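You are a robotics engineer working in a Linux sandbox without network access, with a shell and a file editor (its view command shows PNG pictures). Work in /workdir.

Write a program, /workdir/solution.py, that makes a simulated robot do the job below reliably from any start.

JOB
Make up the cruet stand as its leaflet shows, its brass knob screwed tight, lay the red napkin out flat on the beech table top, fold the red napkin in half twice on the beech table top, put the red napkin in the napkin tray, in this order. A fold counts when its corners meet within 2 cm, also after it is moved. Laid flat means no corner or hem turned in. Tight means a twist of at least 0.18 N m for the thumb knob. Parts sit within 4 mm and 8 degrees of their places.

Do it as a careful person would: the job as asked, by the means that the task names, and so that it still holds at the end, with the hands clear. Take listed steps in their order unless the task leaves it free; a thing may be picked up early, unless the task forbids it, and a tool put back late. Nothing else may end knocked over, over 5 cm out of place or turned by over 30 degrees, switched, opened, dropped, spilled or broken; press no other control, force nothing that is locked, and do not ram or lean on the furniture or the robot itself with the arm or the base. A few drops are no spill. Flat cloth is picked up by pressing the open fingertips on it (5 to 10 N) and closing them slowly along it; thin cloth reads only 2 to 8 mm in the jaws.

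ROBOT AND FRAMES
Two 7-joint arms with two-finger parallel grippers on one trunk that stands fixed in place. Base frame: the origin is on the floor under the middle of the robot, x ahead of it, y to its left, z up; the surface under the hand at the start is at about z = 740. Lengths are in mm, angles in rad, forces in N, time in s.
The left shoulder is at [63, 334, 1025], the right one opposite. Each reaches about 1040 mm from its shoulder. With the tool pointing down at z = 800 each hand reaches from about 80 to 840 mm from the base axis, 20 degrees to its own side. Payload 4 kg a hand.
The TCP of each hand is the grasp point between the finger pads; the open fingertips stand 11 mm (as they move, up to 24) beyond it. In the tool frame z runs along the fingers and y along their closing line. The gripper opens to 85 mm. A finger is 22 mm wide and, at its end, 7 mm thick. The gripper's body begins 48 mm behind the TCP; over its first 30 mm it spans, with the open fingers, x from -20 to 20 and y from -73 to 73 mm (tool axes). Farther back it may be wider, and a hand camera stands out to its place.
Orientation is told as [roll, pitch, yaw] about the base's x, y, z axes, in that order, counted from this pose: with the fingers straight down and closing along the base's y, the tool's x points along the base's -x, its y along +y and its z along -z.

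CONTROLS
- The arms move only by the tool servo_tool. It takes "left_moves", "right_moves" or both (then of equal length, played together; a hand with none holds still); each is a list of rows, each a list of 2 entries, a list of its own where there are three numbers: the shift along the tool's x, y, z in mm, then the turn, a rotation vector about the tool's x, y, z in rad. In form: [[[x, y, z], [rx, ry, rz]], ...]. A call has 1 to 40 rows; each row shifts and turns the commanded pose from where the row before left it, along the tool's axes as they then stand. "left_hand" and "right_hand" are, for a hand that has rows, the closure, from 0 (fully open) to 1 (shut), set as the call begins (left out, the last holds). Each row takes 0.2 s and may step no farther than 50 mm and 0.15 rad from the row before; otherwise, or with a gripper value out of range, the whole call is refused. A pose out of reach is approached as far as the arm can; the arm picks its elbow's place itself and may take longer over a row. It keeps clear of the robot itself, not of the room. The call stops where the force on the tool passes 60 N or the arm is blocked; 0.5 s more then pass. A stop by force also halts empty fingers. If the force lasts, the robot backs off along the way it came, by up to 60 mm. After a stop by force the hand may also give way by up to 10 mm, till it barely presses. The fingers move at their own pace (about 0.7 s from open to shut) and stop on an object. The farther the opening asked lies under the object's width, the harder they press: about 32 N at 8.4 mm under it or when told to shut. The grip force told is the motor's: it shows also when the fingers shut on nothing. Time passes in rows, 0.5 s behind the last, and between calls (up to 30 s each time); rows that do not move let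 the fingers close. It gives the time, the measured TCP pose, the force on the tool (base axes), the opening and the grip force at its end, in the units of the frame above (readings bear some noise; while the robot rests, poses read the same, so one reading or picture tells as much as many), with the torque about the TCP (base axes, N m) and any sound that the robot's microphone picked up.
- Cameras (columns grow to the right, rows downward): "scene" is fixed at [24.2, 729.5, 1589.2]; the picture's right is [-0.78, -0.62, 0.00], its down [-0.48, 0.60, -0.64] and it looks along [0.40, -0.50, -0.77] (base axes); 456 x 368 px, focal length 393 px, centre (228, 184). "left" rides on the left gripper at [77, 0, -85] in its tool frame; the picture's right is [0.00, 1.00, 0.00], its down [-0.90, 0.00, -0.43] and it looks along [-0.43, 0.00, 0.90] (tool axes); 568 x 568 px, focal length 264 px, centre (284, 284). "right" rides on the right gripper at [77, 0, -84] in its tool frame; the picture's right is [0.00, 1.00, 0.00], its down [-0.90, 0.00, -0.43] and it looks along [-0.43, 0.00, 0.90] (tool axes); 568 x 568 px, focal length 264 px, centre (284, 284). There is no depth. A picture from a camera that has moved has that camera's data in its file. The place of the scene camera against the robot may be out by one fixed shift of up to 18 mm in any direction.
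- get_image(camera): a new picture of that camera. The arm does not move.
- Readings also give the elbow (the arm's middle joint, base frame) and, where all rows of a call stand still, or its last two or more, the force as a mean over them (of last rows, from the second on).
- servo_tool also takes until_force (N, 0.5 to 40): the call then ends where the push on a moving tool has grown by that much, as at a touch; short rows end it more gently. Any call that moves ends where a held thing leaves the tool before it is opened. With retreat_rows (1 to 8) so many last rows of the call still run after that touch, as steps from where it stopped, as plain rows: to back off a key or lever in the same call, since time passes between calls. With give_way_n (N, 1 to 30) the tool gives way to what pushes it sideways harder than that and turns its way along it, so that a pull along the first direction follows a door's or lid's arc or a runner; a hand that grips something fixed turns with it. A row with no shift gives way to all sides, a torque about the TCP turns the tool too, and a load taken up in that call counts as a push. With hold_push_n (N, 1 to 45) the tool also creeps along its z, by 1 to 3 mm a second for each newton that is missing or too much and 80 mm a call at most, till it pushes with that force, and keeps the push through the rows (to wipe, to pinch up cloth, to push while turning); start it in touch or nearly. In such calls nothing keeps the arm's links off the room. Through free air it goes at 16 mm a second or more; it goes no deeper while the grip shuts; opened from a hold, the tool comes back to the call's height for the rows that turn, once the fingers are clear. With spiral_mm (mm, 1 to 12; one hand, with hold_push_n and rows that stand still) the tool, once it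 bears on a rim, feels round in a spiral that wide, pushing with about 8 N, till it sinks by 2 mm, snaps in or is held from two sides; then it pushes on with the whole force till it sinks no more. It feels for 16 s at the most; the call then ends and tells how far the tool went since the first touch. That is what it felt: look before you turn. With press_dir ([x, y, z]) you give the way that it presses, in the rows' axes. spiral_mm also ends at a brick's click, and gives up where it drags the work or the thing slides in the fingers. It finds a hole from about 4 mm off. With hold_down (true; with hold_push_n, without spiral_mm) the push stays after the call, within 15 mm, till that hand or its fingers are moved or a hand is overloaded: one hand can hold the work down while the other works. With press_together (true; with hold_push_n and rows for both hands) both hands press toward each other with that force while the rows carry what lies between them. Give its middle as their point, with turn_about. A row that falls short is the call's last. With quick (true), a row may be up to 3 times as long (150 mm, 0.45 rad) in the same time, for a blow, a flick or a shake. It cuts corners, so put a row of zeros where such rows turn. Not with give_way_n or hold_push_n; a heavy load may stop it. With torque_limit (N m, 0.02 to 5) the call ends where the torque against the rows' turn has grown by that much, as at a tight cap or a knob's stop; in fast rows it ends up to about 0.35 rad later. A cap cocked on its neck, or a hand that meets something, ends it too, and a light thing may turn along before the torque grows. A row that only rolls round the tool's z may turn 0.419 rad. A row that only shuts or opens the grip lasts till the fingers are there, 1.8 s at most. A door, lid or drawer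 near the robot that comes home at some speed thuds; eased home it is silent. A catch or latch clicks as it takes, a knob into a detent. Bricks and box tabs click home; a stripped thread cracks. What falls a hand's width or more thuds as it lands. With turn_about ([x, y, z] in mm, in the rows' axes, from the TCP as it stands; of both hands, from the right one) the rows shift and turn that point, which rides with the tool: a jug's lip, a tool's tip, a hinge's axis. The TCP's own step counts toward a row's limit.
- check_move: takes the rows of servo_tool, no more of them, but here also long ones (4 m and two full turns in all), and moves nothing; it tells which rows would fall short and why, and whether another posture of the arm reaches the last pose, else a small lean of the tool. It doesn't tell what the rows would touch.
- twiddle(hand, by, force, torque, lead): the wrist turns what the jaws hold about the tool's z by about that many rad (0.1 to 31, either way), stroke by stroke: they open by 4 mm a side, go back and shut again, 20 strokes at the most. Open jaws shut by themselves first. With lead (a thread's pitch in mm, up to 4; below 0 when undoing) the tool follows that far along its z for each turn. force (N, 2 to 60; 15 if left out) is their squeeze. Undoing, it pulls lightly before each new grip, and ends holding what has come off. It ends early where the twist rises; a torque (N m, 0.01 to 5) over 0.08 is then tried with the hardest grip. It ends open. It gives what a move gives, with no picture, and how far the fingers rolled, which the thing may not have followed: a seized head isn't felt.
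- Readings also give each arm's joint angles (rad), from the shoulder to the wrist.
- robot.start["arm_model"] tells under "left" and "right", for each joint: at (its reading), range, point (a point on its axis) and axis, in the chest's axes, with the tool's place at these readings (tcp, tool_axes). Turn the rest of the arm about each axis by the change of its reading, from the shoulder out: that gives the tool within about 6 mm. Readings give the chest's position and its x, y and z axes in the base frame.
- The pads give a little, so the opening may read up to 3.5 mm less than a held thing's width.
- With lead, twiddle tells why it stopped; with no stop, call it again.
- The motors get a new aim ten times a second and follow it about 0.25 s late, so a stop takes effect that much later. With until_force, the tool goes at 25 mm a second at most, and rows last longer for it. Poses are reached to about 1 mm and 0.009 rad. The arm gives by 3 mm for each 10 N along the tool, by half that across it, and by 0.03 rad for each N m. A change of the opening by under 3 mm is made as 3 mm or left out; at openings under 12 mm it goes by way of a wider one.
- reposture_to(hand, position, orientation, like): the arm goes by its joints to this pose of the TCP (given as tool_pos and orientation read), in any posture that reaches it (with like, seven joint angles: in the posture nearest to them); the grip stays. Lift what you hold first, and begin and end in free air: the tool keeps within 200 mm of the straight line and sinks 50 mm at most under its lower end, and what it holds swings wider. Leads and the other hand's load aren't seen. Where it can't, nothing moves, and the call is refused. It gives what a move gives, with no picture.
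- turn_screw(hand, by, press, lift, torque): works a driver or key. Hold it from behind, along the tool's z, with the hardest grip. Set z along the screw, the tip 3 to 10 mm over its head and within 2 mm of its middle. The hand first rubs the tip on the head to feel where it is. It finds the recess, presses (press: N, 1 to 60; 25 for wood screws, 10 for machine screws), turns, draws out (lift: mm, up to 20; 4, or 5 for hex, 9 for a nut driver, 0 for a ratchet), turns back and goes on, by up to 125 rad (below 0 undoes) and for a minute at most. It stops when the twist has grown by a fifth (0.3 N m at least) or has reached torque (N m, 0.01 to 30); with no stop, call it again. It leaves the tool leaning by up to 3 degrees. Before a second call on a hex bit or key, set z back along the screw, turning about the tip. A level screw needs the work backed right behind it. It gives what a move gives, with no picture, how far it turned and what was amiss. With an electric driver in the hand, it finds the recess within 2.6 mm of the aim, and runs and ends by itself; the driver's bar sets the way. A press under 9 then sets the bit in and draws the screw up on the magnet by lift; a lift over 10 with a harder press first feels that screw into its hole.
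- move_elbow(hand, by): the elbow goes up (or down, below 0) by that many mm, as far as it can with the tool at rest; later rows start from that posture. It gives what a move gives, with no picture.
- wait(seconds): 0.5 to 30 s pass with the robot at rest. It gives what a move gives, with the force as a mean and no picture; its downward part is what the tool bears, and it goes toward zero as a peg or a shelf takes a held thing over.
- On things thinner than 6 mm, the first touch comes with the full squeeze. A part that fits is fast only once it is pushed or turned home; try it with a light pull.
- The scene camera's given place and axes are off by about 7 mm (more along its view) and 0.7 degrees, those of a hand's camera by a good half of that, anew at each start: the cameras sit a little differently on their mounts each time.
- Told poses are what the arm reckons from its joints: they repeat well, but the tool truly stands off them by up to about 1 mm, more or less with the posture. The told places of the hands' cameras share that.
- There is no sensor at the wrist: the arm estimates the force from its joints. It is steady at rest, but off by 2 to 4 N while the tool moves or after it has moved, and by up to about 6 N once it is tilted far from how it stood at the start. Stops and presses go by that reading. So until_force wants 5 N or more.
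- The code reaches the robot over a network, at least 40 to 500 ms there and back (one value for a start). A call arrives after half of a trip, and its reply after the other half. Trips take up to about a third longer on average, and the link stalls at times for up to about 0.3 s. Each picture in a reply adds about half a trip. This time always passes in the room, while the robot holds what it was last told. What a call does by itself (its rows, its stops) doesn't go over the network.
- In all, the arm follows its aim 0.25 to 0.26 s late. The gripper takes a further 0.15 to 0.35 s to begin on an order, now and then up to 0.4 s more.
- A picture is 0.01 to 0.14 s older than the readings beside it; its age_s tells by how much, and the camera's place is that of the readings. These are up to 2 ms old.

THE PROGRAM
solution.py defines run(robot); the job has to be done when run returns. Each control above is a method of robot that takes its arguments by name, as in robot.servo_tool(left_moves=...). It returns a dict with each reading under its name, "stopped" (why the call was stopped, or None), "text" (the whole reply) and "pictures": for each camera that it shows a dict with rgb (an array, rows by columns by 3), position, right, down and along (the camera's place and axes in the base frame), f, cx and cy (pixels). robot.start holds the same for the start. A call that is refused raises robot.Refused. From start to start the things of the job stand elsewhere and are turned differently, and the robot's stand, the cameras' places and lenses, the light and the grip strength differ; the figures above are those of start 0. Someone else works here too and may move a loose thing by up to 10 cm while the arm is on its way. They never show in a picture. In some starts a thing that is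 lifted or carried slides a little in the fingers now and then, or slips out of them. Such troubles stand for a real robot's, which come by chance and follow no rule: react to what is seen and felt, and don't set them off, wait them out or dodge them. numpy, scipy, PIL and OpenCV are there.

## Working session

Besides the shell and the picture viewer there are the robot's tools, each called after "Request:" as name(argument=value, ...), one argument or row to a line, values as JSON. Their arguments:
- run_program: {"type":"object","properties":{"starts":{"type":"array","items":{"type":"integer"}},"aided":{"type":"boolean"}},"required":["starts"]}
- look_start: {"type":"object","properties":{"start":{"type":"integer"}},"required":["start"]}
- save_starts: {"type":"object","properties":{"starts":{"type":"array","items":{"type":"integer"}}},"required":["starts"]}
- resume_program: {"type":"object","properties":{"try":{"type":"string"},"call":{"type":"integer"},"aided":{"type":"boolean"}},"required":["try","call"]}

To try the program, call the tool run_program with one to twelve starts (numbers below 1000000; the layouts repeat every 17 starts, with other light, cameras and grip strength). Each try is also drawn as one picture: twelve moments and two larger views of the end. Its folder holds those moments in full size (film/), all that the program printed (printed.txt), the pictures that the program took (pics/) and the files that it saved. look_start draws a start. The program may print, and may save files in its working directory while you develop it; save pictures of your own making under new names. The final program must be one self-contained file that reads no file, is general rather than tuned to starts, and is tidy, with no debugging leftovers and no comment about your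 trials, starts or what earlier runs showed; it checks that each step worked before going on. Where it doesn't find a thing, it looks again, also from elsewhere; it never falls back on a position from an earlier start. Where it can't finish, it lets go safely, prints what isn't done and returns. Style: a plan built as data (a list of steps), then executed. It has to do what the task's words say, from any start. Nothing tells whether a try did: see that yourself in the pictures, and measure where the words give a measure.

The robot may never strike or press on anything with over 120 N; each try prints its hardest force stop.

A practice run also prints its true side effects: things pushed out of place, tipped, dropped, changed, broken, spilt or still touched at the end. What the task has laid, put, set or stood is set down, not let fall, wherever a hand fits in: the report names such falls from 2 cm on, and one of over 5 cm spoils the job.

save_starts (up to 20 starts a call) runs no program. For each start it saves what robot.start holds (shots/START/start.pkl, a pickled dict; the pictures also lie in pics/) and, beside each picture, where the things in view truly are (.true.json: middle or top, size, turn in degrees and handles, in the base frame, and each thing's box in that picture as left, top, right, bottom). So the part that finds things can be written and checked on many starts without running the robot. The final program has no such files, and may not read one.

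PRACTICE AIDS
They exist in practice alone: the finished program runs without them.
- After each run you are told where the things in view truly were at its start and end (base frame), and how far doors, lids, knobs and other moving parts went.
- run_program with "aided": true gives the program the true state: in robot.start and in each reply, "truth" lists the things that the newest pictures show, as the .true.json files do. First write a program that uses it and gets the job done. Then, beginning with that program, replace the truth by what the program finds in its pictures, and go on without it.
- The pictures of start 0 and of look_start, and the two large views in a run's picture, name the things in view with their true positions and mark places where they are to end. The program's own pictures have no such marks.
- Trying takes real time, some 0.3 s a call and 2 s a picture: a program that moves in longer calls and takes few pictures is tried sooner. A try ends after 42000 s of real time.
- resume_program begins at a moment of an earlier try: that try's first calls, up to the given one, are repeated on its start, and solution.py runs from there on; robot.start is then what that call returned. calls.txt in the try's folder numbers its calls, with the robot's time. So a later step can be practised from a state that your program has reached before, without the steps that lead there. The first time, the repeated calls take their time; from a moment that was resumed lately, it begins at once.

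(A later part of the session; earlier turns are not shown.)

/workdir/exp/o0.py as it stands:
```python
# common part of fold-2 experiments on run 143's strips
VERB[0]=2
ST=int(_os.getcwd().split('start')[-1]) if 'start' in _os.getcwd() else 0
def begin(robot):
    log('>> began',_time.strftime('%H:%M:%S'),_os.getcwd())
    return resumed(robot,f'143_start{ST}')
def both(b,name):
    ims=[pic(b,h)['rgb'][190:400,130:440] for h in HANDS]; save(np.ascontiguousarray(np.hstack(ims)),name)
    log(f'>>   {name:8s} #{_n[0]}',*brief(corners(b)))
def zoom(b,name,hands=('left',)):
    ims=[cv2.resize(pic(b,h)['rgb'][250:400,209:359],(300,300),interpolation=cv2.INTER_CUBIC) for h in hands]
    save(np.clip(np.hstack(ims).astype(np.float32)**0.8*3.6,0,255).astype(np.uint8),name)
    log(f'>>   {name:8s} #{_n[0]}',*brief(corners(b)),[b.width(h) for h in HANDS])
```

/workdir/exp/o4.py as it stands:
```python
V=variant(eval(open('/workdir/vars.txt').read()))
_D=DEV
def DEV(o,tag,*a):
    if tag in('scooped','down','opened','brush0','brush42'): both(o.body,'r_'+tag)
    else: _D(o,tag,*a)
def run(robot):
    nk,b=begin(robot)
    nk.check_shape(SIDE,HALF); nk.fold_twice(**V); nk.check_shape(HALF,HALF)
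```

View /workdir/v/a.png

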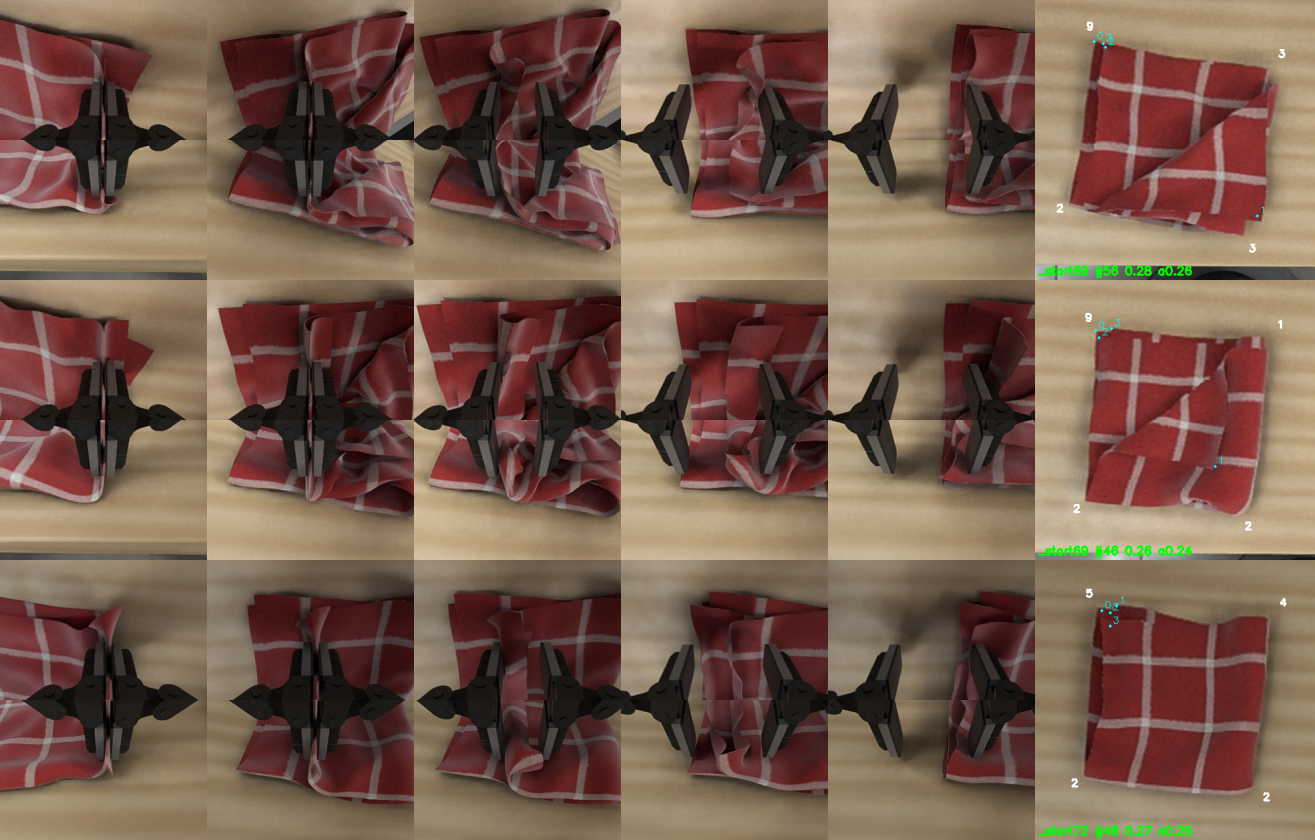

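```bash
cd /workdir; wc -l src/*.py exp/dv2.py exp/o0.py exp/o4.py exp/loop.py; cat src/h_napkin.py
```

```text
   261 src/a_core.py
   220 src/b_vision.py
   389 src/c_things.py
    70 src/d_place.py
   510 src/e_cruet.py
    65 src/f_boxes.py
   119 src/f_cloth.py
   227 src/g_hands.py
   352 src/h_napkin.py
    71 src/y_plan.py
    38 src/z_dev.py
    77 exp/dv2.py
    13 exp/o0.py
     8 exp/o4.py
    39 exp/loop.py
  2459 total


# ---------------------------------------------------------------- the napkin's steps

HALF = SIDE / 2
DRAWN_HEIGHT, DRAWN_BACK = 135.0, 220.0


class Napkin:
    """Spreading, folding and stowing the napkin."""

    def __init__(self, place, cruet):
        self.place, self.body, self.cruet = place, place.body, cruet
        self.hands = ClothHands(place)
        self.tray = self.basket = self.spot = self.cloth = None
        self.surveys, self.stalls, self.folded = 0, 0, False

    # ---- looking

    def survey(self):
        """Find the tray and the basket, and choose the spot on the beech top with the most room."""
        place = self.place
        aside = 45 * heading(2.4 * self.surveys) * min(self.surveys, 1)
        self.surveys += 1
        self.body.heeds_losses = False
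        place.park("left")
        views = [place.view_from("right", aside + [x, y, 1060], down(0, lean))
                 for x, y, lean in ((420, -350, 0), (420, -50, 0), (600, -50, 0.2), (600, -350, 0.2))]
        if self.spot is None:
            calibrate(place.eyes["right"], views)
        self.tray, self.basket = (find_box(views, kind, place.table) for kind in (TRAY, BASKET))
        spots = mesh(max(place.table.front + 180, 480) + np.arange(0, 30, 10),
                     place.table.left - np.arange(340, 560, 5), LYING).reshape(-1, 3)
        cloud = self.obstacles()
        room = (np.abs(spots[:, None, :2] - cloud[None, cloud[:, 2] < 790, :2]) - [30, 0]).max(2).min(1)
        self.spot = spots[np.argmax(np.minimum(room, 215) - 0.15 * np.abs(spots[:, 1] - 30))]

    def obstacles(self):
        return np.vstack([self.tray.cloud(), self.basket.cloud(), self.cruet.obstacles(None)[::3]])

    def look(self):
        """The napkin as it shows from over the work spot, else from other sides."""
        self.hands.part()
        self.place.park("left")
        views = [self.place.view_from("right", at(self.spot, 1040), TOOL_DOWN)]
        for aside in ([120, -220, 0], [-60, -220, 0], [0, 120, 0], None):
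            try:
                self.cloth = Cloth(views, self.spot, 480)
                if self.cloth.is_whole() or aside is None:
                    return self.cloth
            except Failed:
                if aside is None:
                    raise
            views.append(self.place.view_from("right", at(self.spot + aside, 1060), down(0, 0.2 * (aside[0] > 0))))

    # ---- spreading

    def draw_out(self, box):
        """Drag the napkin from a box onto the work spot by a bit of it that lies in a corner."""
        place, hands, hand = self.place, self.hands, "right"
        yaw = bearing(box.middle - self.body.arms[hand].shoulder)
        views = [place.view_from(hand, at(box.middle - 110 * heading(yaw), 930), down(yaw, 0.25))]
        if box is self.basket:
            box = self.basket = find_box(views, BASKET, place.table)
        heap, goal = Cloth(views, box.middle, 170, box.kind.floor + 8), self.spot + [-135, 165, 0]
        corner = min((box.point(box.kind.half * signs, box.kind.floor) for signs in itertools.product((1, -1), repeat=2)),
                     key=lambda point: apart(point, goal - 65 * LEFTWARD))
        closing = box.axes[:, 1]
        axes, rim = hands.level_axes(hand, corner, closing), box.cloud()
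        spots = heap.plane[::3, ::3].reshape(-1, 3) + UP * (11 * abs(axes[2, 0]) - 8)
        spots = spots[np.all([heap.covers(spots + by * closing) for by in (-20, 0, 20)], 0) & (box.outside_by(spots) < -12)]
        point = next((spot for spot in spots[np.argsort(np.linalg.norm(spots - corner, axis=1))]
                      if clearance(*tips_at(spot, axes, 36), 36, rim) > 7), None)
        if point is None:
            raise Failed(f"the fingers find no place to take the napkin in the {box.kind.name}")
        hands.pinch(heap, {hand: point}, closing, {hand: axes}, 36)
        self.drag(hand, point, closing, goal)

    def drag(self, hand, point, closing, goal, height=75):
        """Draw the pinched napkin to a point of the table, at first so high above it, and let go."""
        hands, way, axes = self.hands, unit(at(goal - point, 0)), self.body.aim[hand][1]
        stops = (at(point + min(9000 / height, apart(point, goal) / 2) * way, TABLE + height),
                 at(goal - min(100, apart(point, goal) / 3) * way, TABLE + max(35, height / 3.6)), at(goal, TABLE + 10))

        def winds_up(turned):
            poses = [hands.reaching(hand, stop, turned) for stop in stops]
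            return any(abs(self.body.foresee(hand, poses[:count])[0][6]) > 2.7 for count in (1, 2, 3))

        yaws = wrap(2 * (bearing(way) - bearing(closing))) / 2 + np.array(sorted(np.arange(-2.4, 2.5, 0.3), key=abs))
        choices = [down(bearing(axes[:, 1]) - np.pi / 2 + yaw) for yaw in yaws if abs(yaw) < 2]
        turned = next(itertools.filterfalse(winds_up, choices), axes)
        hands.lead({hand: at(point, TABLE + height)}, {hand: axes})
        for stop in stops:
            hands.lead({hand: stop}, {hand: turned})
        hands.release(heading(bearing(turned[:, 1])))

    def pinch_axes(self, points):
        """Tool axes with which both hands can pinch at {hand: point}, if there are any."""
        line, cloud = unit(points["left"] - points["right"]), self.obstacles()
        poses = {h: self.hands.reaching(h, points[h], axes, 48) for h, axes in facing(line, ALONG).items()}
        stretch = max(self.body.arms[hand].stretch(*pose) for hand, pose in poses.items())
        if apart(*points.values()) > 170 and (abs(line[0]) < 0.8 or stretch < 0.93) and all(
                points[h][0] > self.place.table.front + 12 and abs(pose[1][2, 1]) < 0.04 and pose[1][2, 2] < -0.93
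                and clearance(*pose, 48, cloud) > 6 for h, pose in poses.items()):
            return {hand: pose[1] for hand, pose in poses.items()}
        return None

    def holds(self, cloth):
        """Pairs of points to lift the napkin by, the best first: neighbouring corners, else tips far apart.

        Hung from opposite corners it would fold onto itself, so a lone corner is taken some way along its edge.
        Where it lies double, the fingers nip the very edge, so as to take only the layer that sticks out."""
        options, pairs = [], list(itertools.permutations(cloth.peaks(), 2))
        double = cloth.area < 0.6 * SIDE ** 2 and (self.stalls or self.folded) or cloth.area < 0.5 * SIDE ** 2
        ends = [id(first) for first, second in pairs if apart(first.point, second.point) > 400]
        for first, second in pairs:
            gap, points = apart(first.point, second.point), [p.point + 36 * p.inward for p in (first, second)]
            line = unit(second.point - first.point)
            likely = first.likeness > 0.45 or cloth.area > 0.65 * SIDE ** 2 or id(second) in ends and cloth.area > 0.4 * SIDE ** 2
            if likely and 0.45 < first.inward @ line < 0.9 and 250 < gap < 345:
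                inward = across(line) * np.sign(across(line) @ first.inward)
                points = [peak.point + along * line + 10 * inward for peak, along in ((first, 35), (second, -35))]
                options.append((1000 + 200 * (first.likeness + second.likeness) - abs(gap - SIDE) / 2,
                                [cloth.edge(point + 15 * inward, -inward) - 3 * inward if double and id(peak) not in ends
                                 else point for peak, point in zip((first, second), points)]))
                continue
            if first.likeness > 0.65 and gap > 345:
                for sign in (1, -1):
                    edge, inward = (turn(UP * side * np.pi / 4) @ first.inward for side in (sign, -sign))
                    length = apart(first.point, cloth.edge(first.point + 12 * first.inward, edge))
                    options.append((gap + length, [first.point + np.clip(length - 22, 21, 105) * edge + 26 * inward, points[1]]))
            options.append((gap, points))
        holds = []
        for _, points in sorted(options, key=lambda option: -option[0]):
            points = dict(zip(HANDS, sorted(points, key=lambda point: -point[1])))
            if apart(*points.values()) > 0.6 * max(apart(*p) for _, p in options) and self.pinch_axes(points) \
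                    and all(max(apart(points[h], other[h]) for h in HANDS) > 40 for other in holds):
                holds.append(points)
        return holds

    def gather(self, cloth):
        """Drag the napkin onto the work spot with one hand, by the bit nearest to where that is to end."""
        goal, cloud = self.spot + [-135, 165, 0], self.obstacles()
        for peak in sorted(cloth.peaks(), key=lambda peak: apart(peak.point, goal) - 1000 * (apart(peak.point, goal) > 150)):
            point, hand = peak.point + 30 * peak.inward, "left" if peak.point[1] > self.spot[1] + 80 else "right"
            axes = self.hands.level_axes(hand, point, peak.inward)
            if point[0] > self.place.table.front + 12 and min(box.outside_by(point) for box in (self.tray, self.basket)) > 0 \
                    and clearance(*tips_at(point, axes, 48), 48, cloud) > 6:
                self.place.park("right" if hand == "left" else "left")
                self.hands.pinch(cloth, {hand: point}, peak.inward, {hand: axes})
                return self.drag(hand, point, peak.inward, goal if apart(point, goal) > 150 else self.spot + [100, -100, 0])
        raise Failed("the fingers find no place to take the napkin")

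    def peel(self, cloth):
        """Nip the edge of a bundle beside its best corner and lift it high, so that its layers fall open."""
        goal, cloud = self.spot + [-135, 165, 0], self.obstacles()
        choices = [(peak, turn(UP * sign * np.pi / 4) @ peak.inward, turn(UP * -sign * np.pi / 4) @ peak.inward)
                   for peak in sorted(cloth.peaks(), key=lambda peak: -peak.likeness) for sign in (1, -1)]
        for peak, edge, inward in choices[self.stalls // 3 % 4:] + choices:
            point = cloth.edge(peak.point + 30 * edge + 30 * inward, -inward) - 3 * inward
            hand = "left" if point[1] > self.spot[1] + 80 else "right"
            axes = self.hands.level_axes(hand, point, edge)
            if point[0] > self.place.table.front + 12 and clearance(*tips_at(point, axes, 48), 48, cloud) > 6:
                self.place.park("right" if hand == "left" else "left")
                self.hands.pinch(cloth, {hand: point}, edge, {hand: axes})
                self.hands.lead({hand: at(point, TABLE + 200)}, {hand: axes})
                return self.drag(hand, self.spot + [130, -130, 0], edge, goal, 340)
        raise Failed("the fingers find no place to take the napkin")

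    def hang(self, cloth, points, widest):
        """Lift the napkin by two points and pull it taut between them over the work spot; tells the hands' distance."""
        hands, line = self.hands, unit(points["left"] - points["right"])
        middle, span = np.mean(list(points.values()), 0), apart(*points.values())
        axes = {hand: hands.reaching(hand, points[hand], r, 48)[1] for hand, r in facing(line, ALONG).items()}
        hands.pinch(cloth, points, line, axes)
        DEV(self, "pinched", 2)
        hands.carry(middle, line, span, 110, 25)
        hands.carry(self.spot, LEFTWARD, span - 15, 335, 30)
        return hands.tauten(self.spot, 335, widest)

    def draw_down(self, span, way):
        """Lay the hanging napkin onto the work spot, drawing it one way along a lane with room for the hands."""
        hang, cloud = np.interp(span, [240, 340], [SIDE - 25, 235]), self.obstacles()
        start = self.spot - way * (hang - 90)
        start[0] = max(start[0], 305)
        stops = [(start + along * way, height) for along, height in (
            (0, hang + 30), (25, hang - 25), (0.46 * hang, 0.58 * hang), (hang - 30, 60), (hang + 20, 26), (hang + 55, 10))]

        def worth(lane):
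            shift, slack = lane
            room = min(clearance(*tips_at(at(middle + (shift + sign * (span - slack + 52) / 2) * LEFTWARD, TABLE + height),
                                          down(np.pi), 52), 52, cloud) for middle, height in stops[2:] for sign in (1, -1))
            return min(room, 20) - 0.02 * abs(shift - max(span / 2 - 130, 0)) - 0.1 * slack

        shift, slack = max(itertools.product(np.arange(-60, 91, 15), (0, 40, 80, 120)), key=worth)
        for middle, height in stops:
            self.hands.carry(middle + shift * LEFTWARD, LEFTWARD, span - slack, height)
        self.hands.unpinch(LEFTWARD)

    def lay_flat(self):
        for _ in range(10):
            before, cloth = self.cloth, self.look()
            self.stalls = self.stalls + 1 if before and abs(cloth.area - before.area) < 0.06 * SIDE ** 2 else 0
            holds = self.holds(cloth)
            points = holds[self.stalls // 2 % len(holds)] if holds else None
            DEV(self, "look", 1, cloth, points)
            if cloth.is_flat():
                return
            boxes = [box for box in (self.basket, self.tray) if np.mean(box.outside_by(cloth.outline) < 10) > 0.6]
            if boxes:
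                self.draw_out(boxes[0])
            elif cloth.area < 0.28 * SIDE ** 2 and (self.folded or self.stalls % 3 == 2):
                self.peel(cloth)
            elif points:
                way = AHEAD * np.sign(across(points["left"] - points["right"]) @ (cloth.middle - points["left"]))
                self.draw_down(self.hang(cloth, points, 380), way)
            else:
                self.gather(cloth)
            self.folded = self.folded and bool(boxes)
        raise Failed("the napkin would not lie flat")

    # ---- folding

    def corners_ahead(self, expected, way, line, within):
        """The corners that the hands are to fold onto, as their own cameras show them."""
        seen = {h: Cloth([self.place.look(h)], expected[h], 140).corner(way, sign * line) for h, sign in SIDES.items()}
        log(">>   goals", *(g.round().astype(int).tolist() for g in seen.values()))
        return {hand: seen[hand] if apart(seen[hand], expected[hand]) < within else expected[hand] for hand in HANDS}

    def fold_once(self):
        """Hang the napkin by its far corners, lay its lower half toward the robot and bring the upper half back over it."""
        hands, cloth, tab = self.hands, self.cloth, 13
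        ahead, left = cloth.directions()
        corners = {hand: cloth.corner(ahead, sign * left) for hand, sign in SIDES.items()}
        line, outward = crosswise(corners, ahead)
        points = {h: cloth.edge(corners[h] - 35 * sign * line - 25 * outward, outward) - 10 * outward for h, sign in SIDES.items()}
        span = self.hang(cloth, points, 270)
        if span < 215:
            self.draw_down(span, AHEAD)
            raise Failed("the fingers took too much of the corners")
        self.folded = True
        drawn = at([max(self.place.table.front + 35, 385), self.spot[1]], LYING)
        for along, height in ((325, 292), (245, 255), (150, 170), (85, DRAWN_HEIGHT), (0, DRAWN_HEIGHT)):
            hands.carry(drawn + along * AHEAD, LEFTWARD, span, height)
        DEV(self, "pulled", 2)
        goals = {hand: drawn + 160 * AHEAD + sign * HALF * LEFTWARD for hand, sign in SIDES.items()}
        goals = self.corners_ahead(goals, AHEAD, LEFTWARD, 70)
        line, way = crosswise(goals, AHEAD)
        for back, height in ((115, 115), (tab + 55, 72)):
            hands.carry(sum(goals.values()) / 2 - back * way, line, span, height, 15)
        goals = self.corners_ahead(goals, AHEAD, LEFTWARD, 20)
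        line, way = crosswise(goals, AHEAD)
        hands.carry(sum(goals.values()) / 2 - (tab + 12) * way, line, span, 38, 15)
        hands.set_down(sum(goals.values()) / 2 - tab * way, way, span)

    def fold_twice(self, insets=(42, 15), tab=52, lean=0.5, force=6):
        """Take the right end of the strip and turn it over onto the left end, drawn to the right if that is too far off."""
        hands, cloth = self.hands, self.cloth
        ahead, left = cloth.directions()
        goals, ends = ({h: cloth.corner(side * left, sign * ahead) for h, sign in SIDES.items()} for side in (1, -1))
        line, way = crosswise(goals, left)
        leaned, cloud = turn(across(way) * lean), self.cruet.obstacles(None)

        def fits(pull):
            poses = {h: tips_at(at(goals[h] - pull * left - (tab - 20) * way - 22 * SIDES[h] * line, TABLE + 18), leaned @ axes)
                     for h, axes in facing(line, WRISTS_APART).items()}
            return all(self.body.arms[h].stretch(*pose) < 0.975 and clearance(*pose, 50, cloud) > 8 for h, pose in poses.items())

        most = min(goal[1] for goal in goals.values()) - DRAWN_BACK - self.tray.cloud()[:, 1].max() + 20
        pull = next((pull for pull in np.arange(0, most, 10) if fits(pull)), max(most, 0))
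        log(">>   pull", pull, most)
        end_line, outward = crosswise(ends, -left)
        edges = {h: cloth.edge(ends[h] - SIDES[h] * inset * end_line - 25 * outward, outward) for h, inset in zip(HANDS, insets)}
        hands.scoop(cloth, edges, outward, facing(end_line, WRISTS_APART), 2, force, 2.2)
        start, span = np.mean([hands.tips(hand) for hand in HANDS], 0), apart(*map(hands.tips, HANDS))
        hands.carry(start + (0 if pull else 20) * left, end_line, span, 30, 20, WRISTS_APART)
        if pull:
            goals = {hand: goal - pull * left for hand, goal in goals.items()}
            along = (sum(goals.values()) / 2 - start) @ left - DRAWN_BACK
            hands.carry(start + along * left, end_line, span, DRAWN_HEIGHT, 15, WRISTS_APART)
            DEV(self, "pulled", 2)
        for back, height, leaning in ((155, 108, 0.5), (tab + 50, 70, 0.9), (tab + 15, 40, 1), (tab, 18, 1)):
            slant = unit(span * line + 0 * way)
            hands.carry(goals["left"] - (insets[0] + 2) * line - back * way - span / 2 * slant, slant, span, height, 20,
                        WRISTS_APART, across(way) * lean * leaning)
            if pull and height > 50:
                goals = self.corners_ahead(goals, way, line, 50 if height > 100 else 20)
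                line, way = crosswise(goals, way)
        DEV(self, "down", 2)
        hands.slip_out(way, facing(slant, WRISTS_APART), TABLE + 8)

    def smooth_corners(self):
        """Pat down the tips of the folded napkin's four corners."""
        cloth, hand = self.cloth, "right"
        ahead, left = cloth.directions()
        corner = cloth.corner(left, ahead)
        self.hands.pat(hand, [corner - 2 * ahead - 3 * left, corner - 14 * ahead - 11 * left], down(bearing(ahead)))

    def check_shape(self, length, width):
        """Make sure that the napkin lies as a neat rectangle of this size from left to right and from near to far."""
        cloth = self.look()
        DEV(self, "strip" if length > HALF else "packet", 1, cloth)
        size = np.array([np.ptp(cloth.outline @ way) for way in cloth.directions()[::-1]])
        log(">>   size", size.round(), round(cloth.area / length / width, 2))
        if np.abs(size - [length, width]).max() > 40 or abs(cloth.area / (length * width) - 1) > 0.25:
            raise Failed("the corners of the napkin do not meet")

    # ---- stowing

    def stow(self):
        """Draw the folded napkin by its spine over the tray's rim, low, so that its layers stay together."""
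        hands, hand, cloth = self.hands, "right", self.cloth
        if self.tray.outside_by(cloth.outline).max() < 0:
            return
        tray = self.tray = find_box([self.place.view_from(hand, at(self.tray.middle, 1040), TOOL_DOWN)], TRAY, self.place.table)
        ends = {h: cloth.corner(-LEFTWARD, sign * AHEAD) for h, sign in SIDES.items()}
        line, outward = crosswise(ends, -LEFTWARD)
        spine = cloth.edge(sum(ends.values()) / 2 - 25 * outward, outward)
        hands.scoop(cloth, {hand: spine}, outward, {hand: down(bearing(line))}, 3, 14, 0)
        yaw = wrap(4 * tray.angle) / 4
        way, goal = heading(yaw - np.pi / 2), tray.middle + np.clip((spine - tray.middle) @ heading(yaw), -10, 10) * heading(yaw)
        hands.lead({hand: hands.tips(hand) + 25 * outward + 30 * UP}, {hand: down(bearing(line))})
        for along, height in ((-160, 55), (-50, 60), (10, 45), (20, 12)):
            if (goal + along * way - hands.tips(hand)) @ way > 0:
                hands.lead({hand: goal + along * way + height * UP}, {hand: down(yaw)})
                DEV(self, "drag", 2)
        hands.release(way)

    def check_tray(self):
        """Make sure that the napkin lies in the tray, still folded."""
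        view = self.place.view_from("right", at(self.tray.middle, 1000), TOOL_DOWN)
        cloth = self.cloth = Cloth([view], self.tray.middle, 200, TRAY.floor + 6)
        DEV(self, "stowed", 1, cloth)
        size = np.array([np.ptp(cloth.outline @ way) for way in cloth.directions()[::-1]])
        log(">>   size", size.round(), round(cloth.area / HALF ** 2, 2))
        if self.tray.outside_by(cloth.outline).max() > 0 or size.max() > HALF + 50:
            raise Failed("the napkin does not lie folded in the tray")

    def let_go(self):
        """Lower what the hands still hold onto the table, and draw them clear."""
        body, hands = self.body, self.hands
        body.play({hand: [body.aim[hand]] * 3 for hand in HANDS})
        here, hands.holding = {hand: hands.tips(hand) for hand in hands.holding}, ()
        if any(point[2] > TABLE + 35 for point in here.values()):
            middle, axes = np.mean(list(here.values()), 0), {hand: body.aim[hand][1] for hand in here}
            for goal, height in ((self.spot + 60 * AHEAD, max(middle[2], 880)), (self.spot - 90 * AHEAD, TABLE + 35)):
                hands.lead({h: at(p - middle + goal, height) for h, p in here.items()}, axes)
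        hands.assume(dict(body.aim), 50)
        hands.rise(HANDS, 60)
        hands.part()
        for hand in HANDS:
            self.place.withdraw(hand)
```

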